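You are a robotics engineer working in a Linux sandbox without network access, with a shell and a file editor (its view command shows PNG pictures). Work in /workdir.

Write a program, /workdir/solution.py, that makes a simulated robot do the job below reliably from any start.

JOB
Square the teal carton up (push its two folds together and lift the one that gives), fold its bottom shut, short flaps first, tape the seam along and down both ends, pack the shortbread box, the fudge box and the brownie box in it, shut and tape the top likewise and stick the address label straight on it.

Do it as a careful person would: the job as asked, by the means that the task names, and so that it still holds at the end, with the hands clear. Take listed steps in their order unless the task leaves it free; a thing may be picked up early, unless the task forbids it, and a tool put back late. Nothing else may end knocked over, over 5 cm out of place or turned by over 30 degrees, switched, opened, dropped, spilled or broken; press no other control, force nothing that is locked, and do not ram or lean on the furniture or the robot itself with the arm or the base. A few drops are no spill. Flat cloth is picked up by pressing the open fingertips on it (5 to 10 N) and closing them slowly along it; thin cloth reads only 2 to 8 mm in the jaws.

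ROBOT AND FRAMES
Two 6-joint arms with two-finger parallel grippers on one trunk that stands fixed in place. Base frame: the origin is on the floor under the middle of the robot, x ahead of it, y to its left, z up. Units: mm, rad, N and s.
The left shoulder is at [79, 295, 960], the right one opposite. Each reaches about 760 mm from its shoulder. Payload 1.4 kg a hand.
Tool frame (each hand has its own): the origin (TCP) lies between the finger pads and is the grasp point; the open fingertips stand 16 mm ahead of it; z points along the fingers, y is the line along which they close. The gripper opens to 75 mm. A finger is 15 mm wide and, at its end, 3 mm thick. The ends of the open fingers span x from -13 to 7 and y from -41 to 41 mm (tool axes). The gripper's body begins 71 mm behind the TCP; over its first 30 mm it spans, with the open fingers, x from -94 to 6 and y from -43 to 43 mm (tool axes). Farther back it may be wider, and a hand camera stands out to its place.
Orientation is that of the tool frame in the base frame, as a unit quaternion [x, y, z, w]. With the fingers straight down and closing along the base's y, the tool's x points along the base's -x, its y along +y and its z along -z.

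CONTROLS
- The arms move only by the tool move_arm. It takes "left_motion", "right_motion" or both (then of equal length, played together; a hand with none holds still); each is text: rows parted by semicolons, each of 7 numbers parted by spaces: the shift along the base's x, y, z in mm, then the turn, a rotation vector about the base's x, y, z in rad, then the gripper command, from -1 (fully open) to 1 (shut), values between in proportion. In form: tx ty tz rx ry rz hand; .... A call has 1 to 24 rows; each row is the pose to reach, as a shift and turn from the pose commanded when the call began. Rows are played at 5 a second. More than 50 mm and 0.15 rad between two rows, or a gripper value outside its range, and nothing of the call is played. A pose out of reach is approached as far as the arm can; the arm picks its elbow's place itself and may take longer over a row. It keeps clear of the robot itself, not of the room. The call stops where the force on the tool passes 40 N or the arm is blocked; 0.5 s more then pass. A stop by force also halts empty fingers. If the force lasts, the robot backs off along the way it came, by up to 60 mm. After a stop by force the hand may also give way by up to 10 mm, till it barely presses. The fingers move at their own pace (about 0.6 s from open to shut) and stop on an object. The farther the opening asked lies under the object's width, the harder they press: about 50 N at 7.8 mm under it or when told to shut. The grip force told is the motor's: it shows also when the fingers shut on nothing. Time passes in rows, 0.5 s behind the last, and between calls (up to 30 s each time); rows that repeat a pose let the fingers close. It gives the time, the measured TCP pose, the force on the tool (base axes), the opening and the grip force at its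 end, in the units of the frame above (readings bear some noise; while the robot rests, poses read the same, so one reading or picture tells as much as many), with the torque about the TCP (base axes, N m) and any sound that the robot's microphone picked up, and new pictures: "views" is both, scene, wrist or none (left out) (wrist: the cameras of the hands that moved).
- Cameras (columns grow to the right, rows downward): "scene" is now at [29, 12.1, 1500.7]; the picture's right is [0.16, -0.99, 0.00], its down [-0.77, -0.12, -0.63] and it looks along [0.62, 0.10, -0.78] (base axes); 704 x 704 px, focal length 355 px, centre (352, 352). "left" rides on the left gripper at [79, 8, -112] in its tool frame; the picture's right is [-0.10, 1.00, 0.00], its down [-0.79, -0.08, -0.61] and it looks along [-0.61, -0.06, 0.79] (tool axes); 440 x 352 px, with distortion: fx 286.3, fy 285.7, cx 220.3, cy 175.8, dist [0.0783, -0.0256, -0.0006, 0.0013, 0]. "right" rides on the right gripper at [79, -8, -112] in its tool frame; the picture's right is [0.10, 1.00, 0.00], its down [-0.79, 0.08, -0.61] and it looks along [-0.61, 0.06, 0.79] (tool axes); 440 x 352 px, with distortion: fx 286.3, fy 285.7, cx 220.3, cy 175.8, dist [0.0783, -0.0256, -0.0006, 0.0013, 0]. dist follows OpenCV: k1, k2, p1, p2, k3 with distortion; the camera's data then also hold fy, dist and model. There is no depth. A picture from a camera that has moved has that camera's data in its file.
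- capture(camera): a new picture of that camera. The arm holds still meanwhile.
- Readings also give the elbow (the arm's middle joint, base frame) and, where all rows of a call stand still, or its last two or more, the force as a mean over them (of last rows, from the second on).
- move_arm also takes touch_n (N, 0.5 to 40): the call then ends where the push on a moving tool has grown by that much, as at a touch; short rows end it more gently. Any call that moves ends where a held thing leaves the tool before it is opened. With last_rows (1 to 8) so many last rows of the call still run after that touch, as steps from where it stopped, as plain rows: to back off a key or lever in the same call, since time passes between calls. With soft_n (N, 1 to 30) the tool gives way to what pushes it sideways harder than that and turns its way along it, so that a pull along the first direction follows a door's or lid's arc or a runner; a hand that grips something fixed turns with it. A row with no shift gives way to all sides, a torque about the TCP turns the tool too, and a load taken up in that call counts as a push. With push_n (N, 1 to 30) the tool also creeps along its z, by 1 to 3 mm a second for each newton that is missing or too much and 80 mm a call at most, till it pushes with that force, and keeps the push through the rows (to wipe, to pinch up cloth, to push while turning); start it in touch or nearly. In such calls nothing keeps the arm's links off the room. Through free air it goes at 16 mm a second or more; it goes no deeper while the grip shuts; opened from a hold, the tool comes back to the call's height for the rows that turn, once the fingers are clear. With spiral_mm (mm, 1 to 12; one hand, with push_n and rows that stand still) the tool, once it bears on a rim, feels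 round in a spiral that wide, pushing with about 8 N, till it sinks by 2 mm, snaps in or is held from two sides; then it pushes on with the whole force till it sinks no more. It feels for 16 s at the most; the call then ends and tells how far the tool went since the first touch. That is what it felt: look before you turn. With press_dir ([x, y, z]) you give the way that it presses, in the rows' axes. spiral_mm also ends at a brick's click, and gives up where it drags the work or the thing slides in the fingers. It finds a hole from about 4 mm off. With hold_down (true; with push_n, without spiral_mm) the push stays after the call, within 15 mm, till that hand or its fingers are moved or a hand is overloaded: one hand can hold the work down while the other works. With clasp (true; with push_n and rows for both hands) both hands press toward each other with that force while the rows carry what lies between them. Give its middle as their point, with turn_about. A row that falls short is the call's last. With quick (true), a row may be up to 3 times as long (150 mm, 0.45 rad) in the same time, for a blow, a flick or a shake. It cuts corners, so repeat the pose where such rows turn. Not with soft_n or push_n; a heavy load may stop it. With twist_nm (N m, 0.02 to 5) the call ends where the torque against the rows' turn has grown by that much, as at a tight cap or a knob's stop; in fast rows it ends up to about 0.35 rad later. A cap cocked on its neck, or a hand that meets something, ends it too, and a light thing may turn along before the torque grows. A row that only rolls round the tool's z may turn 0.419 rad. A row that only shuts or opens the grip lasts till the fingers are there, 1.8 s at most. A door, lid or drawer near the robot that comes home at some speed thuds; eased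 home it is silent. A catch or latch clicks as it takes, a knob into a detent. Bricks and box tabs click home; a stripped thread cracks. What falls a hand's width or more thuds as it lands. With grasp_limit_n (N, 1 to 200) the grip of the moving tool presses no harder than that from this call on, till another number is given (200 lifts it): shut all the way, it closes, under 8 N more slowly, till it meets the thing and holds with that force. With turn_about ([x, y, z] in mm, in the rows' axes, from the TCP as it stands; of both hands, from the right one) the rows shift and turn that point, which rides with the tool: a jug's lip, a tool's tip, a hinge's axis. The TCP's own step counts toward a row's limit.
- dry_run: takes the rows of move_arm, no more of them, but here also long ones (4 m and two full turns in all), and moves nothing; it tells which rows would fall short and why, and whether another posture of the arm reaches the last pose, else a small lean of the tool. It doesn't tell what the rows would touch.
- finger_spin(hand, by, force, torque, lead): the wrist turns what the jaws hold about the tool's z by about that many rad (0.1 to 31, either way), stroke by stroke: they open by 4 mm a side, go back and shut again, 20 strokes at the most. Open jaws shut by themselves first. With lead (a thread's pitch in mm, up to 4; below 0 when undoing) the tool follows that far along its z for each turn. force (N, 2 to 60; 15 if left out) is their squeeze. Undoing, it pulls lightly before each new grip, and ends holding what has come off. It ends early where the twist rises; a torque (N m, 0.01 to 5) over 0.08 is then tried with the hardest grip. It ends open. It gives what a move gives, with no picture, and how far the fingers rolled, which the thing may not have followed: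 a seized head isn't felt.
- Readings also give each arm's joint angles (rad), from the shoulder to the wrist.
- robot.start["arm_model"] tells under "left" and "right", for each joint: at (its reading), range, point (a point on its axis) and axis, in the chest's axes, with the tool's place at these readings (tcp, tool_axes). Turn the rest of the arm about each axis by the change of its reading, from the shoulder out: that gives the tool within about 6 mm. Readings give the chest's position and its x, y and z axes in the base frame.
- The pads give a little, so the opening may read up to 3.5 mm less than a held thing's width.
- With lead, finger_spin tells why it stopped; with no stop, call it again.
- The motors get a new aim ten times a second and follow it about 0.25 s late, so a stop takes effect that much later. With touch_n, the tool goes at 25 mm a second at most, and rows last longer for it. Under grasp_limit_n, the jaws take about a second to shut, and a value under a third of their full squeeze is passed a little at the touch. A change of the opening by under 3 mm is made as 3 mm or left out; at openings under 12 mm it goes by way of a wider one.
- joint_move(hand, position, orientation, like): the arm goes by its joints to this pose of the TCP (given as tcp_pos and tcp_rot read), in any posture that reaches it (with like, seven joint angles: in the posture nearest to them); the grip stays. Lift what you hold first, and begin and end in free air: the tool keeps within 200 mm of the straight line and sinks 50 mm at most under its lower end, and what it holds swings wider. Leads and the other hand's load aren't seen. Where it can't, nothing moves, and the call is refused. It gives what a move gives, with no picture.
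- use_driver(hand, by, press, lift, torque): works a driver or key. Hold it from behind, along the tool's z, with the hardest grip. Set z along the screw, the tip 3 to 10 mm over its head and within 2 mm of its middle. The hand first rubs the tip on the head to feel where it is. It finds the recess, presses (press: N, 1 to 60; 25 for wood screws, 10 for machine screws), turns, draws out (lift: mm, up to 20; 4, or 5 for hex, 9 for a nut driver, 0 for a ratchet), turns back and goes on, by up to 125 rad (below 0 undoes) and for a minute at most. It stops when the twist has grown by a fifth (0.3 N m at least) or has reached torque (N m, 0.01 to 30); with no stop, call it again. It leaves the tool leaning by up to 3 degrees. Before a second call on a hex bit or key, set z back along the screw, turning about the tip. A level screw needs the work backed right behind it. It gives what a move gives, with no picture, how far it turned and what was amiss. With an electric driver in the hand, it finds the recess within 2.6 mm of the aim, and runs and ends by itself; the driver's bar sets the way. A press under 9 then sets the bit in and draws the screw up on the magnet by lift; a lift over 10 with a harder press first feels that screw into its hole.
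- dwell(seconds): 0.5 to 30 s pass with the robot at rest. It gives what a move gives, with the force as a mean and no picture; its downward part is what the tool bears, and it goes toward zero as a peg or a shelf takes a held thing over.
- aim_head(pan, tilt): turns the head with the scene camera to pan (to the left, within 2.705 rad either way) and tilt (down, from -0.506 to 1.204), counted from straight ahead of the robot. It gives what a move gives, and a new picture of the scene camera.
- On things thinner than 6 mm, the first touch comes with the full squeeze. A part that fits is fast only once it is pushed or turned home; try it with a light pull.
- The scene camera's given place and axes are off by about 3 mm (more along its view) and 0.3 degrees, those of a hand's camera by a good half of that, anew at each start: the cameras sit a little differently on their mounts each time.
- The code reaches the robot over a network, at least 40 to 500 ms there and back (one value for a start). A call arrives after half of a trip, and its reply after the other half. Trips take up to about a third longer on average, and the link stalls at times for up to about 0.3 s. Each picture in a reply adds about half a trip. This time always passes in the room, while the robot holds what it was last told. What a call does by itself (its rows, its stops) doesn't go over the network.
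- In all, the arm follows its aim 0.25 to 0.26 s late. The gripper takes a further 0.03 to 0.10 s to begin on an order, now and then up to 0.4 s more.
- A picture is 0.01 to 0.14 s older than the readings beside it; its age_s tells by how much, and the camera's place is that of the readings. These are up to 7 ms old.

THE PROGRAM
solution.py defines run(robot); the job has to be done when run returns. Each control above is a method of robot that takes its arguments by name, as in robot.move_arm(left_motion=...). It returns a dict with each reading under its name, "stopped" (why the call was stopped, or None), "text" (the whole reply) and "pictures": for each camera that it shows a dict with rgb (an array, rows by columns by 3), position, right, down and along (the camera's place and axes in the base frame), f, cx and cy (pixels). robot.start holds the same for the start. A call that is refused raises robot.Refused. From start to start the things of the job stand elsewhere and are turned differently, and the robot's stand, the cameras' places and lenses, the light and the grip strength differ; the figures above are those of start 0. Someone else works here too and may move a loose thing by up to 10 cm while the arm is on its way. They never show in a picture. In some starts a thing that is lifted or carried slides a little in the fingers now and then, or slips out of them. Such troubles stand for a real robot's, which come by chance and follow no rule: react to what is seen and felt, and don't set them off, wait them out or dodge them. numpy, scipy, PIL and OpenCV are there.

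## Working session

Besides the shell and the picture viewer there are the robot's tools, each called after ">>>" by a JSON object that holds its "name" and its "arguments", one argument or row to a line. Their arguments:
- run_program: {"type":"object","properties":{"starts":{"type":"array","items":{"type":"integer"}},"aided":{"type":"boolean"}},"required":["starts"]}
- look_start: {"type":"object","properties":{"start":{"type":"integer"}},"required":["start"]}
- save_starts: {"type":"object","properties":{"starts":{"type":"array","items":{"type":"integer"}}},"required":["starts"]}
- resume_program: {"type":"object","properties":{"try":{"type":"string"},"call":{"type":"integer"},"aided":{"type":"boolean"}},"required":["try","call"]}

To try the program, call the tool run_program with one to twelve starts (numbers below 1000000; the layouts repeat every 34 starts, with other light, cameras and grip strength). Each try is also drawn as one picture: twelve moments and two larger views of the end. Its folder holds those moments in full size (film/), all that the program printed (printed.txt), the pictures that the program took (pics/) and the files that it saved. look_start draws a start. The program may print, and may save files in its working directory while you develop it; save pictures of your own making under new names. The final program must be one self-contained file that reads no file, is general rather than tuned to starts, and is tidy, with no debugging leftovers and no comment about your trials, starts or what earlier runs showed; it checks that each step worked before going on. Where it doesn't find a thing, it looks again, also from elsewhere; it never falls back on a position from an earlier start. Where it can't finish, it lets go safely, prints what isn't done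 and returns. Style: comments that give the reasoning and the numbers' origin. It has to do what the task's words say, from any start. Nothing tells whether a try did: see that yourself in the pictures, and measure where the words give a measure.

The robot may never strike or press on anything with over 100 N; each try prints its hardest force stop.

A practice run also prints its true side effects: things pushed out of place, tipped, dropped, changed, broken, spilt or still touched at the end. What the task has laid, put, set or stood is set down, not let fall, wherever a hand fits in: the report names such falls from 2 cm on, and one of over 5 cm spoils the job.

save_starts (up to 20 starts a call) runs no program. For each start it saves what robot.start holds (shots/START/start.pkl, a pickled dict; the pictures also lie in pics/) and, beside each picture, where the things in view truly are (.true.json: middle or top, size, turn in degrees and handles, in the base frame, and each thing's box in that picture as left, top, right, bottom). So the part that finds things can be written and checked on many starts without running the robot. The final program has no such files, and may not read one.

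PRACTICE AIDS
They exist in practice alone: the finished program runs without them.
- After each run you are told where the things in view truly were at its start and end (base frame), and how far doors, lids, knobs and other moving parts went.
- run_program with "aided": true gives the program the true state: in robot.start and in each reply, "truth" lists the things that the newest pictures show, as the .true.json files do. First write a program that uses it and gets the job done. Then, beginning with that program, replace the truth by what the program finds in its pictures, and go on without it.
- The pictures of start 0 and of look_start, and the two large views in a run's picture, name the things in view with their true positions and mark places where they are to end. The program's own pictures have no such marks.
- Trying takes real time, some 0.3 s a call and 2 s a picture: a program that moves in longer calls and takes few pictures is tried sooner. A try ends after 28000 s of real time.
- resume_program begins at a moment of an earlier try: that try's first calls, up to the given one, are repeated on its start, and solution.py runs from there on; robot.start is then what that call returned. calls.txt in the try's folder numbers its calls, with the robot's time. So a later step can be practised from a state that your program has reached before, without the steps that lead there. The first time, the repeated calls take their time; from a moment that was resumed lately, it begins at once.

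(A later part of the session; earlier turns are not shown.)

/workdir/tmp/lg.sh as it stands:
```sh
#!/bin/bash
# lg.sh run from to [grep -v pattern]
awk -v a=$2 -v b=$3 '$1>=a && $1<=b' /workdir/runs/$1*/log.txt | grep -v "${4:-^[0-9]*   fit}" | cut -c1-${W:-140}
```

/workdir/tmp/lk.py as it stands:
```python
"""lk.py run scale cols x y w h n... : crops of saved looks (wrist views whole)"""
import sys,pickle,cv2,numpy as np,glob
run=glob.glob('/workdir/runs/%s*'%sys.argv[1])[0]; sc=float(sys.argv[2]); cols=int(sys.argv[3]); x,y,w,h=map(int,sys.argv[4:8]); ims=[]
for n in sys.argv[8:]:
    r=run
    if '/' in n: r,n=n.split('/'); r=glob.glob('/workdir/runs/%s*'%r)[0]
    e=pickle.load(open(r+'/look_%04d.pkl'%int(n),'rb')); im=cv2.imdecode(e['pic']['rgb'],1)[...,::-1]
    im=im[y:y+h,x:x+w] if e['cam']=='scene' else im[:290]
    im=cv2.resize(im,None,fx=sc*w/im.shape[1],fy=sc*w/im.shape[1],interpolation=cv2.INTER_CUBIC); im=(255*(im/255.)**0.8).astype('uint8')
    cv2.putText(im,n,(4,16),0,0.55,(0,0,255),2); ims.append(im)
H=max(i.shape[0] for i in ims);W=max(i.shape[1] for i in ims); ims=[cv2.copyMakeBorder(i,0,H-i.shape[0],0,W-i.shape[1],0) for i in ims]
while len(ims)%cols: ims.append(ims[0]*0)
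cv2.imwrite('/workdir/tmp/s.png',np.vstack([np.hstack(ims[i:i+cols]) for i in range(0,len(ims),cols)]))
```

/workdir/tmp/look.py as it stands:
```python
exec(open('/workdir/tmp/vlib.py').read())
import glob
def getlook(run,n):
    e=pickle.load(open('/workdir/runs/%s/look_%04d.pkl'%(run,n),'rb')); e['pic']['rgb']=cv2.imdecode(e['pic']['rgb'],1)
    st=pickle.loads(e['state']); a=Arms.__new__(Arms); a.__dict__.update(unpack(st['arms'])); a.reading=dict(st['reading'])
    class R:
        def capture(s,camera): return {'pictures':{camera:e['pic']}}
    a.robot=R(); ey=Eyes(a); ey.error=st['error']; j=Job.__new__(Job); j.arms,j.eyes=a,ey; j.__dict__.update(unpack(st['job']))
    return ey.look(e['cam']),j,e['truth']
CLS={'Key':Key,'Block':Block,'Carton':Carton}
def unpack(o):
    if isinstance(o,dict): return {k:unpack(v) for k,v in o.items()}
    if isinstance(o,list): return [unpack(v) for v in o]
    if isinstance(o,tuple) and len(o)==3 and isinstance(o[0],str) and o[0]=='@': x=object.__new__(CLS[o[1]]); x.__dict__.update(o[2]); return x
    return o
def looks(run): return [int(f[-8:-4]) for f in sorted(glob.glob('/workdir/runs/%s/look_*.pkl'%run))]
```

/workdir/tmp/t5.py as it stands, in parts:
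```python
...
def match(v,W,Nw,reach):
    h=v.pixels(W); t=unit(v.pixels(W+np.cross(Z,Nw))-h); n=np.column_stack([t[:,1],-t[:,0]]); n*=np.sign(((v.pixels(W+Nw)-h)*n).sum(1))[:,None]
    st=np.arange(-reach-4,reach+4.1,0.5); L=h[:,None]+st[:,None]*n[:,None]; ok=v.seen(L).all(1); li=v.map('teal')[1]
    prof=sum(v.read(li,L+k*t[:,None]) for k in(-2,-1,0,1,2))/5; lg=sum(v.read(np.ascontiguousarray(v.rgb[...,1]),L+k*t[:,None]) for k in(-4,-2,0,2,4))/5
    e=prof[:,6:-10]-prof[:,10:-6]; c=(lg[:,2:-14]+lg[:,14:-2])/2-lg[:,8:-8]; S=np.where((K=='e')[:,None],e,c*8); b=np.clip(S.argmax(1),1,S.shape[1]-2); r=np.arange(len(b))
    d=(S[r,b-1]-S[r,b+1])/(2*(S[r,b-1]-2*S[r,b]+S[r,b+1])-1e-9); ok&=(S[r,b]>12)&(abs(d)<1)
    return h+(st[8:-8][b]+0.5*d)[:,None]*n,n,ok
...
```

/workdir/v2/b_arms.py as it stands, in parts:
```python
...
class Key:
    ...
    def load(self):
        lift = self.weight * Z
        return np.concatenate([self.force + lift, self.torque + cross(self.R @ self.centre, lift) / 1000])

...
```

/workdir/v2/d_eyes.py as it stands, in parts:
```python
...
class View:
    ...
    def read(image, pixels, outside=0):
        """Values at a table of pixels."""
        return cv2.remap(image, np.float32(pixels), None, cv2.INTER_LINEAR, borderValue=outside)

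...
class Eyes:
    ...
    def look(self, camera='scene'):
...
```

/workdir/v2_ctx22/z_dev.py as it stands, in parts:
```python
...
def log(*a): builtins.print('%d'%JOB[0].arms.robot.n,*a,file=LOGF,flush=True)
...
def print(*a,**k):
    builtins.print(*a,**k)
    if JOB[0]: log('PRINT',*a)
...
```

```bash
cd /workdir; W=150 tmp/lg.sh 126_start267 272 319 'carton [0-9]\|  fit'; cat v2/f_tape.py
```

```text
276   stands 0.00
276   seam tip -12,11,-5 33.2 33.5
276 RUN_TAPE
277   roll -135,-55,85 -138,-3,-53
278   roll -126,-55,85 -128,-1,-54
279   roll -120,-55,85 -123,1,-53  rip
280   roll -123,-27,85 -124,1,-32
281   roll -123,-15,85 -124,1,-15
282   roll -124,-15,85 -127,0,-15
283   roll -123,18,85 -126,-1,18
284   roll -107,18,86 -107,-1,20
285   roll -107,12,86 -105,6,4  snap, rip
286   roll -107,12,86 -106,3,3
287   roll -75,12,95 -75,1,4
288   roll -45,12,105 -43,2,4  rip
289    plan_steady 59,74,160,30,33,48,13,208,110,117,43,33
292   roll 0,12,118 -1,0,7  rip
293   roll 40,12,132 38,-2,7  rip, rip
294   roll 75,12,146 76,-4,8  rip
295   roll 93,12,146 102,-5,3  rip
296   roll 95,10,146 100,-3,10
297   roll 121,10,146 121,-1,12
298   roll 121,-14,146 121,1,-13
299   roll 117,-14,146 106,5,-10  rip
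300   roll 105,-14,146 104,-4,-10
301   roll 105,-34,146 104,-4,-34  rip
302   roll 105,-52,146 104,-2,-52  rip
303   roll 105,-52,138 104,0,-52
304    ! None heard: snap
304   roll 105,-52,130 101,0,-51  snap
305   roll 115,-50,138 116,0,-54
306   roll 160,-50,138 160,0,-54
307   roll 160,60,110 160,-2,62
308   roll -200,70,80 -203,5,69
310 LET_GO
311 PUT_BACK right
317 strip good False
319 taped True 0,100 0,100 0,100
319 TAKE_GUN


# ------------------------------------------------------------------ taping

ROLLER = 12.0
GUN_BALLS = vec([[x, 29, 0, 19] for x in (-280, -250, -220, -190)] + [[0, 0, z, 13] for z in (-17, 17)] + [[-40, 22, 0, 30]]
                + [[-113 + 25 * np.cos(a), 58 + 25 * np.sin(a), 0, 38] for a in rad(np.arange(0, 360, 60))])


def gun_grip(lean, way, along):
    """Fingertips and tool axes, in the gun's axes, for a grip on its handle; way 1 has the camera toward the nose."""
    return vec(along - 235, 29, -17), axes(vec(np.sin(lean), 0, -np.cos(lean)), x=way * X)


GRIP_POINT, GRIP_AXES = gun_grip(rad(10), 1, 52)


def gun_key(roller, G, force=ZERO):
    p, R = roller + G @ GRIP_POINT, G @ GRIP_AXES
    return Key(p, R, 0, force, cross(roller - p, force) / 1000, GUN_WEIGHT, (GUN_CENTRE - GRIP_POINT) @ GRIP_AXES)


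def gun_held():
    return np.column_stack([(GUN_BALLS[:, :3] - GRIP_POINT) @ GRIP_AXES, GUN_BALLS[:, 3]])


def pivot_keys(place, to, way, lean):
    """The gun is turned and slid where it lies."""
    p, R = gun_grip(lean, way, 40)
    return [Key(roller + G @ p + 3 * Z, G @ R) for roller, G in (gun_at(*now) for now in np.linspace(place, to, 9))]


def plan_pivot(place, to, blocks):
    def margins(way, v):
        keys = [k.but(width=48) for k in pivot_keys(place, to, way, *v)[::4]]
        return np.r_[rate({'right': keys + [k.but(70 * Z) for k in keys[::2]]}, blocks, spare=40), 40 - 30 * abs(v[0])]
    way, v, margin = best_of(margins, [(way, [0], [-0.6], [0.6]) for way in (1, -1)], 25)
    return pivot_keys(place, to, way, *v), margin


STATION = vec(475, -135)  # where both arms reach the standing carton best


def work_place(place, leftmost, blocks, flats=()):
    """The wrist can't roll to the working grip until the gun's nose points well to the left; a far gun comes nearer too."""
    def worth(to):
        key = gun_key(*gun_at(*to))
        nose = min(b.distance(gun_at(*to)[0]) for b in blocks) - 10
        gaps = [footprint(flat).gap(part) + 20 for flat in flats for part in solid('tape gun', to)]
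        cost = norm((to - place) * (0.08, 0.08, 8)) + 0.18 * max(0, place[1] - to[1])  # to the right the table ends
        return merit(np.r_[rate({'right': [key, key.but(100 * Z)]}, blocks, spare=40), nose, gaps]) - cost
    # It also makes way for the carton, by 90 mm at most: the table goes on for at least 115 mm beyond it.
    ys = np.maximum(np.minimum(place[1] + vec(-90, -60, -30, 0, 35, 70), leftmost), place[1] - 90)
    return max((vec(place[0] - x, y, yaw) for x in (0, 35, 70) for y in set(ys) for yaw in rad(np.arange(35, 100, 8))), key=worth)


def gun_axes(ahead, pitch):
    """The gun standing on its roller; at a pitch over a right angle its handle leans ahead."""
    nose, side = ahead * np.cos(pitch) - Z * np.sin(pitch), cross(Z, ahead)
    return np.column_stack([nose, cross(side, nose), side])


def lid(c):
    """The middle of the seam on a standing carton whose upper flaps are shut."""
    return c.middle + (RIM['long'] + CARD / 2) * Z


WALL = LONG / 2 + CARD + ROLLER  # from the middle of the seam to the roller on an end wall
LEG = 50.0  # of tape down each end
LAST_PITCH = rad(146)  # at less than 135 degrees the blade meets the far wall


def best_yaw(x, y):
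    """With the seam pointing at the left shoulder, the right wrist passes between the body and the left elbow."""
    return azimuth(vec(x, y, 0) - shoulder('left') - 15 * Y)


def gun_skew(c):
    """On a carton that is turned too far to the right, the gun is held askew at the seam's end."""
    return np.clip(best_yaw(*c.middle[:2]) - rad(3) - c.yaw, 0, rad(6))


def tape_axes(c):
    """x along the seam, toward the left end, and z up."""
    return axes(Z, x=-c.R[:, 0])


def tape_key(c, at, pitch, force=ZERO, skew=0.0):
    """The roller at a place and with a force, both in the seam's axes."""
    F = tape_axes(c)
    return gun_key(lid(c) + F @ at, spin(2, skew) @ gun_axes(F[:, 0], pitch), F @ force)


def long_edges(c):
    """Where the free edges of the near and the far long flap stand, across the seam."""
    return vec([side * ((SHORT + CARD) / 2 - FLAP * np.sin(c.flaps[upper_end(c), wall])) for side, wall in zip((-1, 1), long_walls(c))])


def seam_key(c, dip, angle):
    """The left hand's fingertips, one on each long flap 60 mm from its crease, near the left end; at first they are centred on the gap."""
    aside = np.interp(angle, rad([40, 64]), (long_edges(c).mean(), 0))
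    p = lid(c) - 60 * c.R[:, 0] + aside * cross(Z, c.R[:, 0]) + (60 * np.cos(angle) + 7 * np.cos(dip)) * Z
    width = min(75, SHORT + CARD - 120 * np.sin(angle))
    return Key(p, axes(heading(c.yaw, dip), y=cross(Z, c.R[:, 0])), width, -14 * np.sin(angle) * Z)


def plan_seam(c, things):
    shut = min(c.flaps[upper_end(c), wall] for wall in long_walls(c)) > rad(80)

    def keys(dip):
        return [seam_key(c, dip, angle) for angle in rad([90] if shut else [40, 52, 64, 76, 90])]

    def worth(dip):
        return 20 * dip + min(15, rate({'left': keys(dip) + [keys(dip)[0].but(40 * Z, force=ZERO)]}, things).min())
    return keys(max(rad([50, 46, 42, 38, 34, 30]), key=worth))


def stands_up(view, c):
    """How teal the picture is where the near long flap, had the fingers missed it, would show beyond the shut carton."""
    flap = folded(c, WALLS, rad(50)).panels()[upper_end(c), long_walls(c)[0]]
    points = vec([flap.at(x, y, 0) for x in np.linspace(-95, 95, 39) for y in np.linspace(0, 32, 8)])
    return view.amount('teal', points[first_hit(view.eye, points - 15 * Z - view.eye, carton_parts(c))[0] == ''])


def steady_key(c, v):
    """The left hand presses on the far flap, clear of the gun."""
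    along, aside, turn, dip, roll = v
    z = heading(c.yaw + turn, dip)
    R = axes(z, y=cross(Z, z)) @ spin(2, roll)
    return Key(lid(c) - along * c.R[:, 0] + aside * cross(Z, c.R[:, 0]) + R @ (np.clip(3 * R[2], -1, 1) * (7, 3, 0)), R, 0, -13 * Z)


def plan_steady(c, things):
    way = (0, ROLLER, rad(118)), (WALL + 10, 18, LAST_PITCH), (WALL, -LEG, LAST_PITCH)
    keys = [tape_key(c, vec(x, 0, z), pitch, -4 * Z, gun_skew(c)) for x, z, pitch in way]
    body, gun = [c.body()], gun_held()

    def margins(_, v):
        key = steady_key(c, v)
        hand = arm_balls('left', solve('left', [key])[0], np.zeros(1))[0]
        gap = min((cdist(k.p + gun[:, :3] @ k.R.T, hand) - RADII - gun[:, 3:]).min() for k in keys)
        return np.r_[rate({'left': [key] * 3, 'right': keys}, things, lambda i: body, 25), gap]
    choices = [(None, [70, 55, -0.55, 0.55, roll], [20, 40, -1.2, 0.45, -2], [80, 58, 0.3, 1.3, 2]) for roll in (-1.3, -0.5, 0.3)]
    _, v, margin = best_of(margins, choices, 150)
    return steady_key(c, v), margin


class Roller:
    """Leads the gun's roller by the joints' readings, in the seam's axes, and listens to the tape."""

    def __init__(self, arms, c):
        self.arms, self.c = arms, c
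        self.offset, self.skew, self.heard = np.zeros(3), 0.0, ''

    def place(self):
        tip, R = self.arms.pose('right')
        return (tip - R @ GRIP_AXES.T @ GRIP_POINT - lid(self.c)) @ tape_axes(self.c)

    def has_heard(self, sound):
        """Whether that sound was made since the last time of asking."""
        heard, self.heard = self.heard, self.heard.replace(sound, '')
        return sound in heard

    def insist(self, step, **paths):
        """While the tape joins gun and carton there is no way back, so a move that was stopped is made again."""
        for left in (2, 1, 0):
            try:
                return self.arms.move(step, **paths)
            except Trouble as trouble:
                if not left or self.arms.opening('right') < 15 or isinstance(trouble, Short):
                    raise
            finally:
                self.heard += ''.join(line for line in self.arms.reading['text'].splitlines() if line.startswith('heard'))

    def swing(self, angle):
        """Turn the gun about the upright through its roller."""
        key, turn = self.arms.goal['right'], spin(2, angle)
        roller = key.p - key.R @ GRIP_AXES.T @ GRIP_POINT
        self.skew += angle
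        with suppress(Short):
            self.insist(30, right=key.but(p=roller + turn @ (key.p - roller), R=turn @ key.R))

    def go(self, x, z, pitch, force=ZERO, free='', step=8):
        """What the roller misses across the seam, and along the axes named free, is made up for in the next move.

        Where the robot keeps the hand off its other arm or its body, 3 degrees of skew give it 17 mm more room.
        """
        aim = vec(x, 0, z)
        for left in (3, 2, 1, 0):
            try:
                self.insist(step, right=tape_key(self.c, aim + self.offset, pitch, force, self.skew))
                break
            except Short as short:
                if not left:
                    raise
                self.swing(rad(3 if 'other arm' in str(short) else -3))
        self.offset -= 0.6 * (self.place() - aim) * ['x' in free, True, 'z' in free]


def taped(view, c):
    """Whether both ends and the middle of the seam look less teal than the flaps beside them."""
    def teal(x, ys):
        return view.amount('teal', [lid(c) + tape_axes(c) @ vec(x + dx, y, 0) for dx in (-15, 0, 15) for y in ys])
    return all(teal(x, (-8, 0, 8)) < 0.15 + 0.5 * teal(x, (-52, -44, 44, 52)) for x in (-80, 0, 80))


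# ---------------------------------------------------------------- labelling

LABEL_ASIDE = 42.0  # from the seam, on the flap toward the robot, as the leaflet shows it
# The fingertips' way as the label is laid: back from where its far end is to lie, and up from the lid.
LAYING = ((61, 70), (61, 52), (62, 44), (68, 35), (73, 24), (77, 12), (78, 5))


def pinch_key(label, side, dip):
    """The jaws above and below the label's overhanging end, 12 mm in."""
    return Key(label.at(-33, 0, -2), axes(heading(azimuth(label.R[:, 0]), dip), x=side * label.R[:, 1]), 26)


def peel_keys(label, key):
    return [key.but(label.R @ vec(shift), width=0) for shift in ((-5, 0, 10), (-10, 0, 25), (-30, 0, 55), (-50, 0, 75))]


def label_place(c):
    return Block(lid(c) - LABEL_ASIDE * cross(Z, c.R[:, 0]), spin(2, c.yaw), (90, 56, 0.3))


def lay_keys(c, side, way):
    """The label hangs from the jaws; its far end sticks first, and the rest is lowered without slack."""
    place = label_place(c)
    R = axes(heading(c.yaw, rad(30)), x=side * place.R[:, 1])
    return [Key(place.at(45 - back, 0, up), R) for back, up in way]


def plan_label(label, c, things):
    def margins(side, v):
        key = pinch_key(label, side, *v)
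        return np.r_[rate({'left': [key.but(-40 * key.R[:, 2]), key, peel_keys(label, key)[-1]]}, things + [c.body()], spare=30),
                     rate({'left': lay_keys(c, side, LAYING[::6])}, things, lambda i: [c.body()], 30), 30 - 60 * abs(v[0] - 0.42)]
    side, v, margin = best_of(margins, [(side, [0.42], [0.25], [0.55]) for side in (1, -1)], 20)
    return side, v[0], margin


def plan_press(label, blocks):
    """The left hand's fingertips side by side, at three places along the label."""
    def keys(v):
        return [press_key(label.at(x, 0, 0), *v, 26, 6) for x in (30, 0, -30)]

    def margins(v):
        return np.r_[rate({'left': keys(v)[::2] + [k.but(40 * Z, force=ZERO) for k in keys(v)[::2]]}, blocks, spare=25, table=False), 30 * v[1]]
    yaw = azimuth(label.R[:, 0])
    v, margin = best(margins, [yaw, 0.85], [yaw - 0.3, 0.6], [yaw + 0.3, 1.5], 60)
    return keys(v), margin
```

```bash
cd /workdir; cat > tmp/strips.py <<'E'
import sys,glob,re
for f in sorted(sum([glob.glob('/workdir/runs/%s_*/log.txt'%r) for r in sys.argv[1:]],[])):
    L=open(f).read().splitlines(); cur=None
    for l in L:
        if 'RUN_TAPE' in l: cur=[]
        elif cur is not None and ' roll ' in l: cur.append(l.split('roll ')[1])
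        elif cur is not None and ('strip good' in l or 'PRINT' in l):
            i=next((i for i,r in enumerate(cur) if re.match(r'-?\d+,12,',r)),None)
            sn=[r.split()[0] for r in cur if 'snap' in r]
            if i is not None:
                print(f.split('/')[3][:12],l.split()[0],l.split()[-1][:5],'|',' '.join(r.split()[1]+'r'*('rip' in r)+'S'*('snap' in r) for r in cur[max(i-6,0):i+3]),'|',sn)
            cur=None
E
python3 tmp/strips.py 126 125 124
```

```text
126_start195 399 True | -130,-2,-51 -130,3,-33r -129,2,-19 -133,1,-17 -130,0,18 -110,-2,20 -111,2,13r -111,2,12 -82,-2,14r | ['103,-40,130']
126_start195 643 True | -131,-1,-52r -132,1,-33r -131,1,-19 -136,1,-16 -134,0,18 -112,-3,20 -109,4,9 -112,3,9r -81,-3,11r | ['102,-42,130']
126_start211 327 True | -122,0,-55 -122,1,-28r -123,0,-15 -127,0,-12 -122,-1,15 -105,-3,20 -107,-3,14r -108,-1,13 -78,3,13r | ['109,-47,130']
126_start211 532 False | -124,0,-54r -123,1,-31 -123,1,-15 -133,-3,-8 -127,1,17 -106,-1,19 -106,3,12rS -106,1,12 -83,-1,13r | ['-107,12,86', '109,-47,138', '160,60,110']
126_start211 587 False | -122,0,-53r -123,0,-31rS -123,0,-16r -126,0,-15 -123,2,15 -106,-1,19 -105,0,13r -106,-1,13 -79,0,14r | ['-122,-27,85', '110,-46,138', '160,60,110']
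126_start240 307 True | -123,0,-54r -124,1,-29 -123,1,-19 -129,-1,-14 -125,0,17 -107,0,19 -103,7,5 -104,7,0r -76,-1,1r | ['103,-52,130']
126_start240 513 True | -124,0,-52r -125,2,-31 -125,2,-19 -128,1,-18 -125,-3,14 -108,-2,18 -105,3,8r -104,2,8 -81,-1,8r | ['109,-48,130']
126_start250 378 True | -124,-1,-54r -124,1,-31r -124,1,-18 -127,1,-16 -125,0,20 -107,-1,20 -104,6,6 -106,4,3 -76,0,5r | ['106,-48,130']
126_start252 328 False | -122,1,-54 -122,1,-32r -122,0,-18 -126,-1,-14 -123,-1,16 -107,-1,21 -105,2,12rS -105,1,10 -77,2,11r | ['-105,12,86', '111,-48,130']
126_start252 385 True | -121,-1,-53r -121,0,-31 -121,0,-15r -124,0,-15 -122,1,17 -106,-2,21 -102,3,11r -105,4,10 -79,0,10r | ['111,-49,122']
126_start252 586 False | -124,0,-53r -125,1,-29rS -124,1,-17r -127,1,-16 -125,0,18 -109,-3,18 -109,1,12r -107,2,10 -77,2,12r | ['-123,-27,85', '111,-47,138', '160,60,110']
126_start252 641 False | -120,0,-53r -121,-1,-28rS -121,-1,-15r -125,1,-15 -122,-1,19 -102,0,19 -102,4,12r -102,2,11 -81,-2,11r | ['-120,-27,85', '116,-47,138', '160,60,110']
126_start259 295 False | -121,0,-52r -120,-1,-29 -120,0,-16r -124,1,-15 -123,-1,17 -104,0,18 -101,8,2 -102,7,-4 -73,2,-2 | ['-45,12,105', '104,-56,130']
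126_start259 352 True | -122,0,-53r -122,-1,-30r -123,-1,-14r -128,1,-12 -126,0,17 -104,-1,20 -100,5,6 -103,3,5r -79,0,7r | ['108,-51,130']
126_start259 597 True | -124,0,-51r -123,0,-29r -123,1,-16 -129,0,-13 -127,1,18 -106,-1,19 -103,5,5r -106,3,5 -77,0,5r | ['107,-50,138', '160,60,110']
126_start267 317 False | -123,1,-53r -124,1,-32 -124,1,-15 -127,0,-15 -126,-1,18 -107,-1,20 -105,6,4rS -106,3,3 -75,1,4 | ['-107,12,86', '105,-52,130']
126_start267 373 False | -125,-1,-53r -125,1,-30r -125,1,-17 -129,2,-16 -129,-2,18 -107,-1,20 -107,4,9 -107,3,3r -76,2,4 | ['-45,12,105', '104,-51,130']
126_start267 578 False | -124,0,-53r -125,1,-33 -125,1,-16 -132,-2,-12 -126,0,19 -107,-3,21 -106,3,10 -106,4,5rS -74,3,6 | ['-108,12,86', '106,-49,138', '160,60,110']
126_start267 634 False | -122,1,-53r -122,1,-30r -123,1,-17 -126,-1,-15 -123,1,17 -107,-2,19 -106,3,8 -105,4,3 -74,2,4rS | ['-75,12,95', '106,-50,146', '106,-50,138', '160,60,110']
126_start272 279 True | -123,1,-54r -123,1,-32r -124,1,-16 -126,0,-14 -124,-2,19 -107,-1,21 -103,4,5 -103,5,3 -79,1,5r | ['107,-49,130']
126_start272 515 True | -125,1,-54r -125,3,-32r -125,1,-18 -129,0,-17 -124,-2,18 -107,-1,19 -108,3,8 -106,5,2r -75,1,4r | ['105,-50,130']
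126_start273 344 True | -127,0,-53r -127,3,-33r -127,3,-18 -130,2,-17 -126,-3,17 -108,-1,21 -107,3,9 -105,5,2r -77,0,4r | ['105,-50,130']
126_start273 555 True | -128,0,-53r -131,2,-32r -130,2,-18 -133,2,-17 -128,-2,16 -108,-3,20 -108,4,9 -108,5,4r -77,2,6r | ['105,-48,130']
126_start278 342 True | -120,1,-54 -121,0,-29r -121,0,-16r -124,-1,-16 -122,0,16 -105,-1,18 -104,1,10r -104,1,10 -79,2,9r | ['107,-49,130', '160,60,110']
126_start278 521 rad) | -124,-1,-51r -124,1,-31rS -124,1,-17 -127,1,-17 -127,0,17 -108,-3,20 -112,-4,18rS -122,1,10 -109,6,17 | ['-123,-27,85', '-107,12,86']
126_start278 596 False | -122,0,-53r -122,2,-30rS -122,1,-17 -126,0,-16 -122,-2,15 -107,-1,18 -107,-2,14rS -116,1,8 -111,5,12 | ['-122,-27,85', '-106,12,86', '111,-46,138', '160,60,110']
126_start278 624 rad) | -123,1,-50r -122,2,-32rS -123,0,-16 -126,0,-17 -124,1,15 -107,-3,20 -116,-3,14r -121,1,10 -112,7,14 | ['-122,-27,85']
126_start278 693 False | -123,-1,-51r -124,1,-32rS -124,1,-17 -129,-1,-14 -127,1,15 -107,-3,19 -109,-2,15rS -110,-1,16 -99,3,15 | ['-123,-27,85', '-107,12,86', '113,-44,130']
126_start283 283 True | -120,1,-53r -122,1,-28r -122,1,-17r -125,1,-15 -123,-1,15 -104,-2,19 -104,2,8r -103,2,7 -77,1,8r | ['112,-49,130']
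126_start283 499 True | -121,-1,-52r -122,1,-29r -122,0,-16r -125,1,-15 -123,-1,17 -104,-1,18 -103,4,7 -103,3,6r -78,0,8r | ['110,-49,138', '160,60,110']
126_start292 282 False | -125,0,-54r -125,2,-32 -125,1,-17 -128,-1,-14 -126,0,18 -106,-2,19 -105,5,6 -106,4,5rS -77,1,6r | ['-108,12,86', '109,-50,130']
126_start292 339 False | -124,2,-53r -124,1,-31 -123,0,-17 -127,0,-15 -126,-2,18 -106,-1,20 -103,5,7rS -104,3,6 -81,-1,8r | ['-107,12,86', '113,-49,130']
126_start292 554 True | -125,0,-53r -124,2,-30r -124,2,-16 -128,0,-14 -125,-1,17 -107,-1,19 -104,6,5r -106,2,4 -79,-1,7r | ['112,-49,130']
```

```bash
cd /workdir; python3 tmp/strips.py 123 122 121 120 119 118 | cut -c1-210; diff <(grep -A32 'def run_tape' v2_ctx21/h_job.py) <(grep -A32 'def run_tape' v2/h_job.py)
```

```text
119_start101 272 True | -128,0,-48r -128,1,-30r -116,0,2r -126,0,2 -125,0,18 -112,-1,19 -108,3,4 -110,4,3 -76,-1,5r | ['103,-49,130']
119_start101 521 True | -132,1,-44r -132,2,-31 -121,-1,3r -125,-1,3r -124,1,16 -115,-1,16 -110,5,5 -112,5,4r -82,-1,5r | ['102,-48,130']
119_start111 306 True | -124,0,-47r -124,2,-29 -112,2,4r -118,2,3 -123,-2,22 -112,-1,19 -107,4,5 -108,4,4 -76,2,6r | ['109,-52,130']
119_start114 521 True | -124,1,-49r -123,1,-29 -119,-1,2 -124,1,6r -122,0,25 -109,-2,21 -107,2,10 -107,2,7 -76,1,9r | ['107,-46,130']
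119_start44 327 True | -123,0,-49r -123,2,-30r -115,0,3r -121,-1,5 -120,1,21 -108,-1,20 -106,2,8 -105,3,6 -77,1,8r | ['105,-50,130']
119_start84 359 rad) | -125,-1,-49r -126,2,-27 -125,2,-4 -130,1,-2 -128,-3,22 -109,-1,20 -113,-2,14rS -117,-1,11 -119,11,8r | ['-108,12,86']
119_start84 429 False | -125,0,-49 -126,2,-30r -126,1,-2 -129,-1,1 -126,0,20 -107,-3,20 -109,0,17rS -110,-1,16 -79,1,16r | ['-109,12,86', '101,-45,130']
119_start84 486 True | -125,1,-49 -126,2,-23r -126,0,-1 -130,-1,1r -125,0,20 -110,-3,18 -110,-5,16 -112,-2,16 -78,4,16r | ['107,-46,130']
122_start101 491 True | -128,-1,-45r -129,1,-31 -116,0,3r -121,0,3 -124,-1,17 -115,-2,20 -108,6,5 -108,5,4 -76,2,5r | ['105,-48,130']
123_start173 489 True | -121,-1,-47r -121,2,-28r -118,1,0 -122,0,0 -121,-1,17 -107,-2,20 -107,2,8r -107,3,7 -75,1,8r | ['113,-49,130']
123_start173 688 True | -124,1,-48r -124,0,-27 -123,1,-2 -127,-1,1 -124,0,19 -109,-2,18 -106,2,11r -106,2,10 -79,-2,11r | ['116,-48,130']
123_start174 289 False | -123,1,-50r -124,1,-30r -81,7,-1r -117,-4,2 -119,-3,19 -111,-3,22 -104,7,3 -102,8,-3 -76,2,-1 | ['103,-53,130']
123_start174 345 True | -124,-1,-48 -125,2,-28r -125,1,-4 -130,0,-1 -126,1,18 -107,-3,19 -104,1,9r -106,4,7 -80,-1,9r | ['101,-47,130']
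123_start175 360 True | -123,0,-48r -124,0,-27r -121,0,-4 -124,1,-3 -123,0,16 -107,-1,19 -106,3,7r -107,3,4 -78,-1,7r | ['109,-50,130']
123_start175 634 True | -127,0,-50r -127,2,-28r -118,1,3 -123,0,4 -124,-1,19 -112,-2,19 -106,4,6 -106,5,4 -82,-2,6r | ['105,-49,130']
123_start179 296 True | -126,1,-48r -127,2,-29r -114,-1,3 -116,-3,4 -117,-1,18 -113,-2,19 -107,5,4 -108,4,3r -77,1,4r | ['106,-51,130']
123_start179 537 False | -125,1,-47r -126,2,-31 -81,5,-1r -117,-4,0 -119,-3,18 -111,-1,19 -109,4,7 -107,6,-2 -69,3,-1 | ['104,-53,130']
123_start180 331 True | -123,1,-49r -123,2,-29r -123,1,-5 -125,1,-3 -123,-3,19 -106,-2,20 -107,0,10r -107,1,9 -78,2,9r | ['109,-49,130']
123_start180 578 True | -124,1,-46r -123,3,-29 -124,3,-7 -126,0,-5 -122,-2,17 -110,-3,21 -105,3,10r -105,3,8 -78,1,9r | ['110,-49,138', '160,60,110']
123_start183 351 False | -122,1,-49r -123,1,-29r -76,6,-1 -115,-4,1 -119,-2,16 -109,-1,21 -101,7,1 -102,6,-3 -76,2,0 | ['104,-53,130']
123_start186 415 False | -125,2,-50r -124,2,-30 -73,5,-2r -114,-7,4 -120,-1,18 -108,0,20 -103,7,3 -106,6,-3 -73,2,-2 | ['101,-53,130']
123_start186 472 True | -126,0,-48r -126,2,-29r -116,1,6r -122,0,6 -121,0,25 -111,-1,20 -110,2,7r -109,2,7 -78,0,7r | ['97,-49,130']
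123_start186 672 True | -128,1,-49r -128,2,-28 -93,2,3 -122,-2,3 -123,-2,20 -113,-2,20 -110,4,9 -108,6,0r -76,1,2r | ['103,-51,130']
123_start187 320 True | -125,1,-49r -125,2,-27r -105,-1,1r -118,-2,1 -120,0,17 -112,-1,18 -107,4,2 -108,5,1 -75,1,1r | ['102,-50,130']
123_start187 541 True | -128,-1,-46r -128,1,-32r -120,0,2r -129,0,3 -126,2,17 -112,-3,18 -108,4,6 -106,5,5 -80,2,6r | ['104,-48,130']
123_start192 349 True | -122,2,-50r -122,1,-28r -121,0,-3r -125,1,-3 -122,-2,18 -106,-1,20 -104,2,10r -104,3,8 -79,0,9r | ['111,-47,122']
123_start193 363 True | -123,1,-48r -123,2,-30 -114,-2,1r -123,-1,2 -121,0,20 -107,-1,20 -105,7,5 -104,5,3 -78,0,5r | ['108,-50,130']
123_start193 559 True | -126,2,-47r -126,1,-29 -102,0,6 -118,0,4 -120,0,17 -114,-4,18 -108,4,5r -106,3,3 -76,2,6r | ['107,-49,138', '160,60,110']
123_start198 308 False | -125,0,-48 -125,3,-31 -117,0,1r -124,0,0 -124,0,18 -108,-2,20 -108,6,6r -106,4,4 -79,-1,7 | ['0,12,118']
123_start198 364 False | -125,-2,-49r -126,1,-29 -126,1,-6 -131,1,-4 -128,0,15 -106,-3,19 -106,0,13rS -108,0,11 -80,1,13r | ['-108,12,86', '102,-45,130']
123_start198 585 True | -125,0,-46r -124,2,-31 -96,2,3r -116,-2,3 -119,-1,18 -112,-1,21 -106,6,4 -106,5,2 -76,0,4 | ['110,-50,130']
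10,11c10,11
<                 roller.go(-WALL - gap, -LEG, first, free='xz')
<             roller.go(-WALL, -LEG, first, push * X, 'z')
---
>                 roller.go(-WALL - gap, -LEG - 5, first, free='xz')
>             roller.go(-WALL, -LEG - 5, first, push * X, 'z')
13,14c13
<             roller.go(start, -25, first, push * X, 'z')
<             roller.go(start, -2, first, push * X)
---
>             roller.go(start, -27, first, push * X, 'z')
17c16
<             roller.go(-WALL - 15, -2, first)
---
>             roller.go(-WALL - 15, -27, first)
20,21c19,21
<         # It is lifted round the corner, since pressing on that would push the carton away.
<         roller.go(start - 1, -2, first)
---
>         # The roller may stand 14 mm higher than it is read. It is lifted round the corner, since pressed it would jump over it.
>         roller.go(start, -15, first, push * X)
>         roller.go(start - 1, -15, first)
```

```bash
cd /workdir; ls runs/126_start267/film runs/126_start267/pics | head -30; python3 - <<'E'
exec(open('/workdir/tmp/look.py').read())
for r in ('267','211','292','259','252'):
    print(r,[(n,pickle.load(open('/workdir/runs/126_start%s/look_%04d.pkl'%(r,n),'rb'))['cam'][0]) for n in looks('126_start'+r) if n>270])
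E
```

```text
runs/126_start267/film:
00_0s.png
01_138s.png
02_480s.png
03_677s.png
04_946s.png
05_1155s.png
06_1258s.png
07_1487s.png
08_1589s.png
09_1862s.png
10_1954s.png
11_2011s.png

runs/126_start267/pics:
000_left.json
000_left.png
000_right.json
000_right.png
000_scene.json
000_scene.png
001_scene.json
001_scene.png
003_scene.json
003_scene.png
006_left.json
006_left.png
010_left.json
010_left.png
014_left.json
267 [(272, 'l'), (276, 's'), (319, 's'), (321, 'r'), (328, 'l'), (332, 's'), (375, 's'), (378, 's'), (386, 's'), (389, 'l'), (392, 's'), (395, 's'), (403, 's'), (406, 'r'), (409, 's'), (412, 'r'), (420, 's'), (423, 'l'), (430, 'l'), (434, 'r'), (443, 's'), (446, 'r'), (456, 's'), (458, 's'), (468, 's'), (470, 's'), (480, 's'), (483, 's'), (497, 's'), (499, 's'), (510, 's'), (513, 's'), (524, 's'), (526, 'r'), (534, 'l'), (538, 's'), (580, 's'), (582, 'r'), (590, 'l'), (594, 's'), (636, 's'), (638, 'r'), (645, 's'), (647, 'l'), (650, 'l'), (654, 'r'), (658, 'l'), (662, 'r'), (666, 'l'), (670, 'r'), (672, 'r'), (675, 'l'), (678, 'r'), (680, 'r'), (684, 'l'), (686, 'l'), (688, 'l'), (690, 'l'), (692, 'l'), (694, 'l'), (698, 'r'), (701, 'r'), (704, 'l'), (706, 'l'), (709, 'l'), (713, 'r'), (715, 'r'), (717, 'r'), (719, 'r'), (721, 'r'), (724, 'l'), (727, 'r'), (729, 'r'), (733, 'l'), (737, 'r'), (739, 'r'), (741, 'r'), (743, 'r'), (755, 's'), (758, 'r'), (761, 'r'), (765, 's'), (766, 's'), (768, 'l'), (771, 'l'), (773, 'l'), (775, 'l'), (779, 'r'), (782, 'l'), (793, 's'), (796, 'r'), (806, 's'), (809, 'r')]
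211 [(273, 's'), (275, 'r'), (282, 'l'), (286, 's'), (329, 's'), (331, 's'), (339, 's'), (342, 'r'), (345, 's'), (348, 's'), (355, 's'), (358, 'l'), (361, 's'), (364, 'r'), (372, 's'), (375, 'r'), (385, 's'), (388, 'l'), (395, 'l'), (399, 'r'), (409, 's'), (411, 's'), (421, 's'), (423, 's'), (433, 's'), (436, 's'), (452, 's'), (454, 's'), (465, 's'), (468, 's'), (479, 's'), (481, 'r'), (488, 'l'), (492, 's'), (534, 's'), (536, 'r'), (543, 'l'), (547, 's'), (589, 's'), (591, 'r'), (598, 's'), (601, 'l'), (611, 's'), (619, 's')]
292 [(284, 's'), (286, 'r'), (294, 'l'), (298, 's'), (341, 's'), (344, 's'), (352, 's'), (355, 'l'), (358, 's'), (361, 's'), (369, 's'), (372, 'r'), (375, 's'), (377, 'l'), (384, 'l'), (388, 'r'), (397, 's'), (399, 'l'), (406, 'l'), (409, 'r'), (418, 's'), (421, 'r'), (431, 's'), (433, 's'), (443, 's'), (445, 's'), (455, 's'), (458, 's'), (472, 's'), (474, 's'), (485, 's'), (488, 's'), (499, 's'), (501, 'r'), (509, 'l'), (513, 's'), (556, 's'), (558, 'r'), (565, 's'), (568, 'l'), (578, 's'), (586, 's')]
259 [(297, 's'), (299, 'r'), (307, 'l'), (311, 's'), (354, 's'), (357, 's'), (367, 's'), (370, 'r'), (373, 's'), (375, 's'), (382, 's'), (385, 'r'), (388, 's'), (390, 's'), (398, 's'), (401, 'r'), (404, 's'), (407, 'r'), (415, 's'), (418, 'l'), (427, 's'), (428, 's'), (430, 'l'), (432, 'l'), (440, 'l'), (444, 'r'), (453, 's'), (456, 'r'), (467, 's'), (469, 's'), (479, 's'), (481, 's'), (491, 's'), (494, 's'), (510, 's'), (512, 's'), (517, 's'), (519, 's'), (530, 's'), (533, 's'), (543, 's'), (545, 'r'), (553, 'l'), (557, 's'), (599, 's'), (601, 'r'), (608, 's'), (611, 'l'), (621, 's'), (629, 's')]
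252 [(274, 's'), (276, 'r'), (283, 'l'), (287, 's'), (330, 's'), (332, 'r'), (339, 'l'), (343, 's'), (387, 's'), (389, 's'), (397, 's'), (400, 'r'), (403, 's'), (406, 's'), (413, 's'), (416, 'r'), (419, 's'), (422, 'r'), (430, 'r'), (432, 'r'), (440, 's'), (443, 'r'), (453, 's'), (456, 'r'), (466, 's'), (468, 's'), (478, 's'), (480, 's'), (490, 's'), (493, 's'), (506, 's'), (508, 's'), (519, 's'), (522, 's'), (533, 's'), (535, 'r'), (542, 'l'), (546, 's'), (588, 's'), (590, 'r'), (597, 'l'), (601, 's'), (643, 's'), (645, 'r'), (652, 's'), (655, 'l'), (665, 's'), (673, 's')]
```

View /workdir/runs/126_start267/film.png

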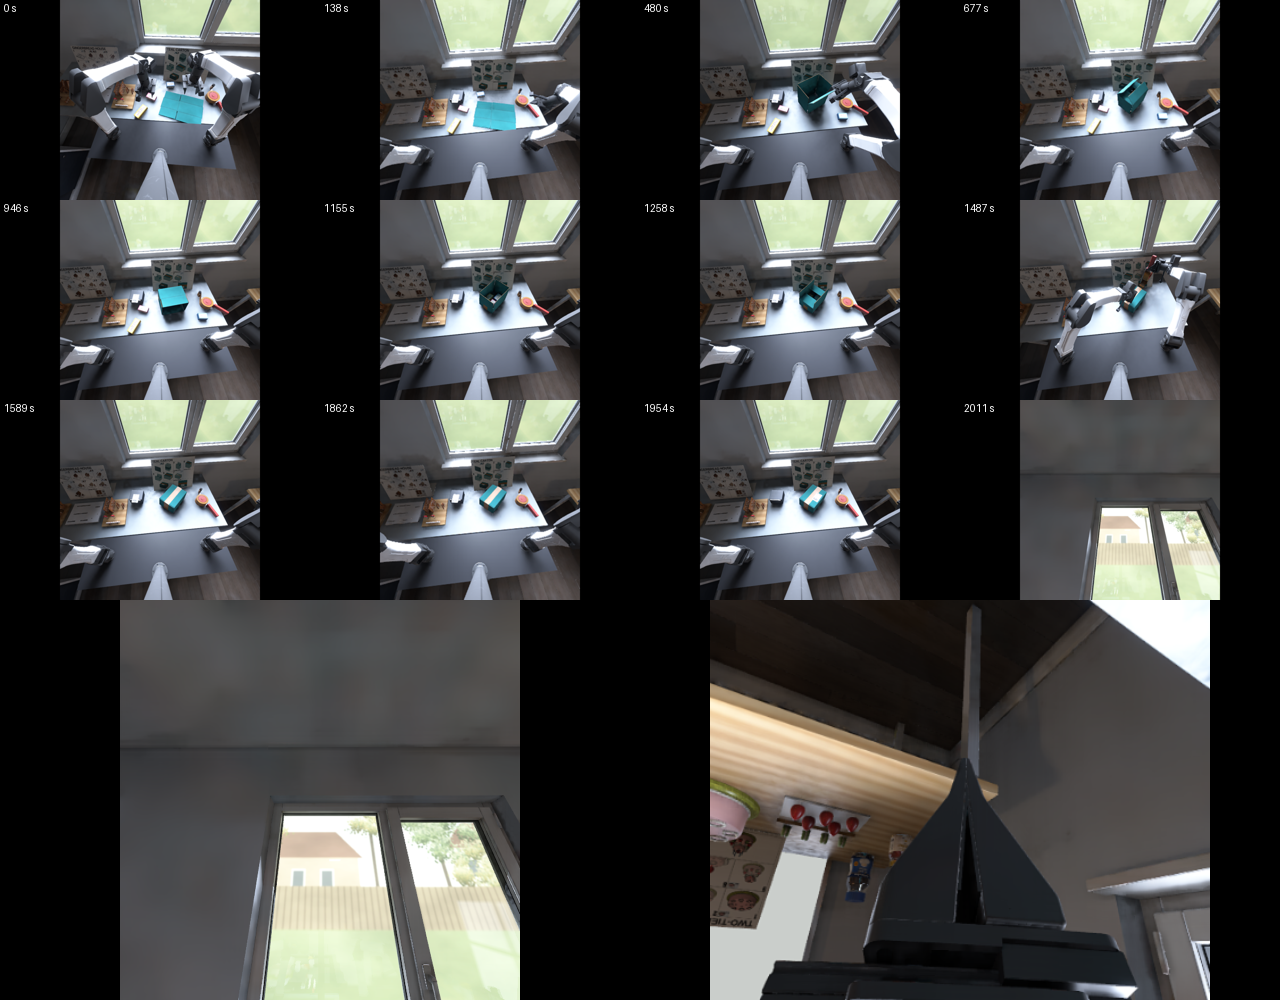

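```bash
cd /workdir; python3 tmp/lk.py 126_start267 1 3 0 0 440 352 758 761 779 796 809 590 328 126_start292/355 126_start292/294 126_start259/307 126_start259/370 126_start211/543
```

```text
(no output)
```

View /workdir/tmp/s.png

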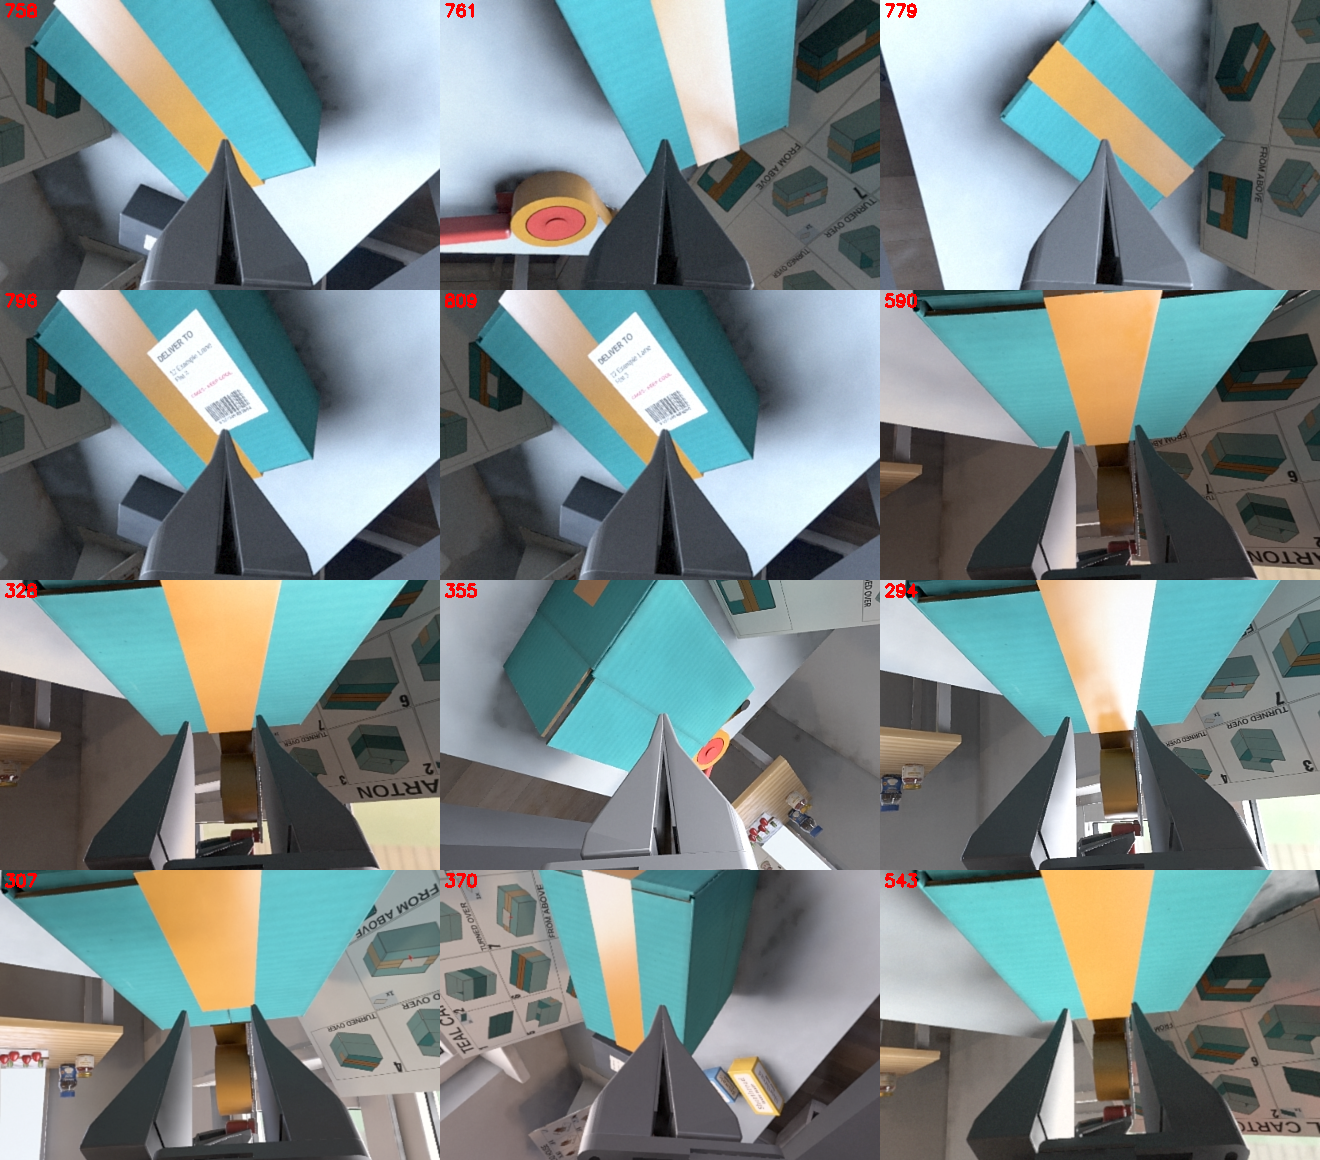

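```bash
cd /workdir; W=190 tmp/lg.sh 126_start278 486 525 '  fit'; W=190 tmp/lg.sh 126_start278 545 582 '  fit'; grep -n 'carton' runs/126_start278/log.txt | sed -n '/^[0-9]*:2[89][0-9] /p' | cut -c1-160
```

```text
491   hold flap 2.5
495   carton 30 0.91 476,-142 y-44 t3 s90 f43,90,43,90 true 472,-140 y-45 t3 s90 f43,90,43,90
495 ===== 8 tape the top 1315.3
495 TAKE_GUN
497 again right tape gun 477,-503,44 true 472,-499,769,44
499   hold tape gun 21.9
502   hold tape gun 21.9
502 SHUT_LONG
504   carton 15 0.74 477,-140 y-45 t3 s90 f44,90,43,90 true 472,-139 y-45 t3 s90 f43,87,43,87
508   carton 25 0.85 474,-139 y-45 t3 s90 f90,90,90,90 true 472,-139 y-45 t3 s90 f90,90,90,90
508   stands 0.00
508   seam tip -11,12,-6 34.0 33.5
508 RUN_TAPE
509   roll -135,-55,85 -139,-3,-57
510   roll -126,-55,85 -128,-1,-54
511   roll -120,-55,85 -124,-1,-51  rip
512   roll -123,-27,85 -124,1,-31  snap, rip
513   roll -123,-15,85 -124,1,-17
514   roll -124,-15,85 -127,1,-17
515   roll -123,18,85 -127,0,17
516   roll -107,18,86 -108,-3,20
517   roll -107,12,86 -112,-4,18  snap, rip
518   roll -107,12,86 -122,1,10
519   roll -75,12,95 -109,6,17
520   roll -45,12,105 -17,-2,16  rip, rip
521    ! left hand out of reach, approached as far as the arm can: row 9 (row 9: the arm would meet the other arm; short by 6.0 mm and 0.0 rad)
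521 PRINT trying again: left hand out of reach, approached as far as the arm can: row 9 (row 9: the arm would meet the other arm; short by 6.0 mm and 0.0 rad)
521 LET_GO
524 PUT_BACK right
545 again right tape gun 459,-507,43 true 451,-506,769,43
547   hold tape gun 21.9
550   hold tape gun 21.9
550 SHUT_LONG
552   carton 15 0.47 482,-142 y-45 t3 s90 f90,90,90,90 true 472,-139 y-45 t3 s90 f90,90,90,90
556   carton 25 0.79 474,-140 y-45 t3 s90 f90,90,90,90 true 472,-139 y-45 t3 s90 f90,90,90,90
556   stands 0.00
556   seam tip -2,5,-7 33.8 33.5
556 RUN_TAPE
557   roll -135,-55,85 -137,1,-57
558   roll -126,-55,85 -126,0,-56
559   roll -120,-55,85 -122,0,-53  rip
560   roll -122,-27,85 -122,2,-30  snap, rip
561   roll -122,-15,85 -122,1,-17
562   roll -123,-15,85 -126,0,-16
563   roll -122,18,85 -122,-2,15
564   roll -106,18,86 -107,-1,18
565   roll -106,12,86 -107,-2,14  snap, rip
566   roll -106,12,86 -116,1,8
567   roll -75,12,95 -111,5,12
568   roll -45,12,105 -20,-2,12  rip, rip
569    plan_steady 61,82,104,32,41,20,19,133,110,117,50,39
572   roll 0,12,118 12,0,13  rip
573   roll 40,12,132 43,0,13  rip, rip
574   roll 75,12,146 76,0,14  rip, rip
575   roll 94,12,146 96,0,14  rip
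576   roll 96,16,146 101,-2,22
577   roll 122,16,146 126,-1,17
578   roll 122,-8,146 126,-3,-6
579   roll 118,-8,146 111,4,-5
580   roll 111,-8,146 110,-1,-5  rip
581   roll 111,-28,146 110,-4,-26  rip
582   roll 111,-46,146 111,-3,-44  rip
158:288   carton 30 0.89 470,-134 y-46 t1 s90 f41,90,39,90 true 465,-133 y-46 t1 s90 f41,90,39,90
166:297   carton 15 0.97 470,-132 y-46 t1 s90 f43,90,39,90 true 465,-132 y-46 t1 s90 f43,86,39,90
```

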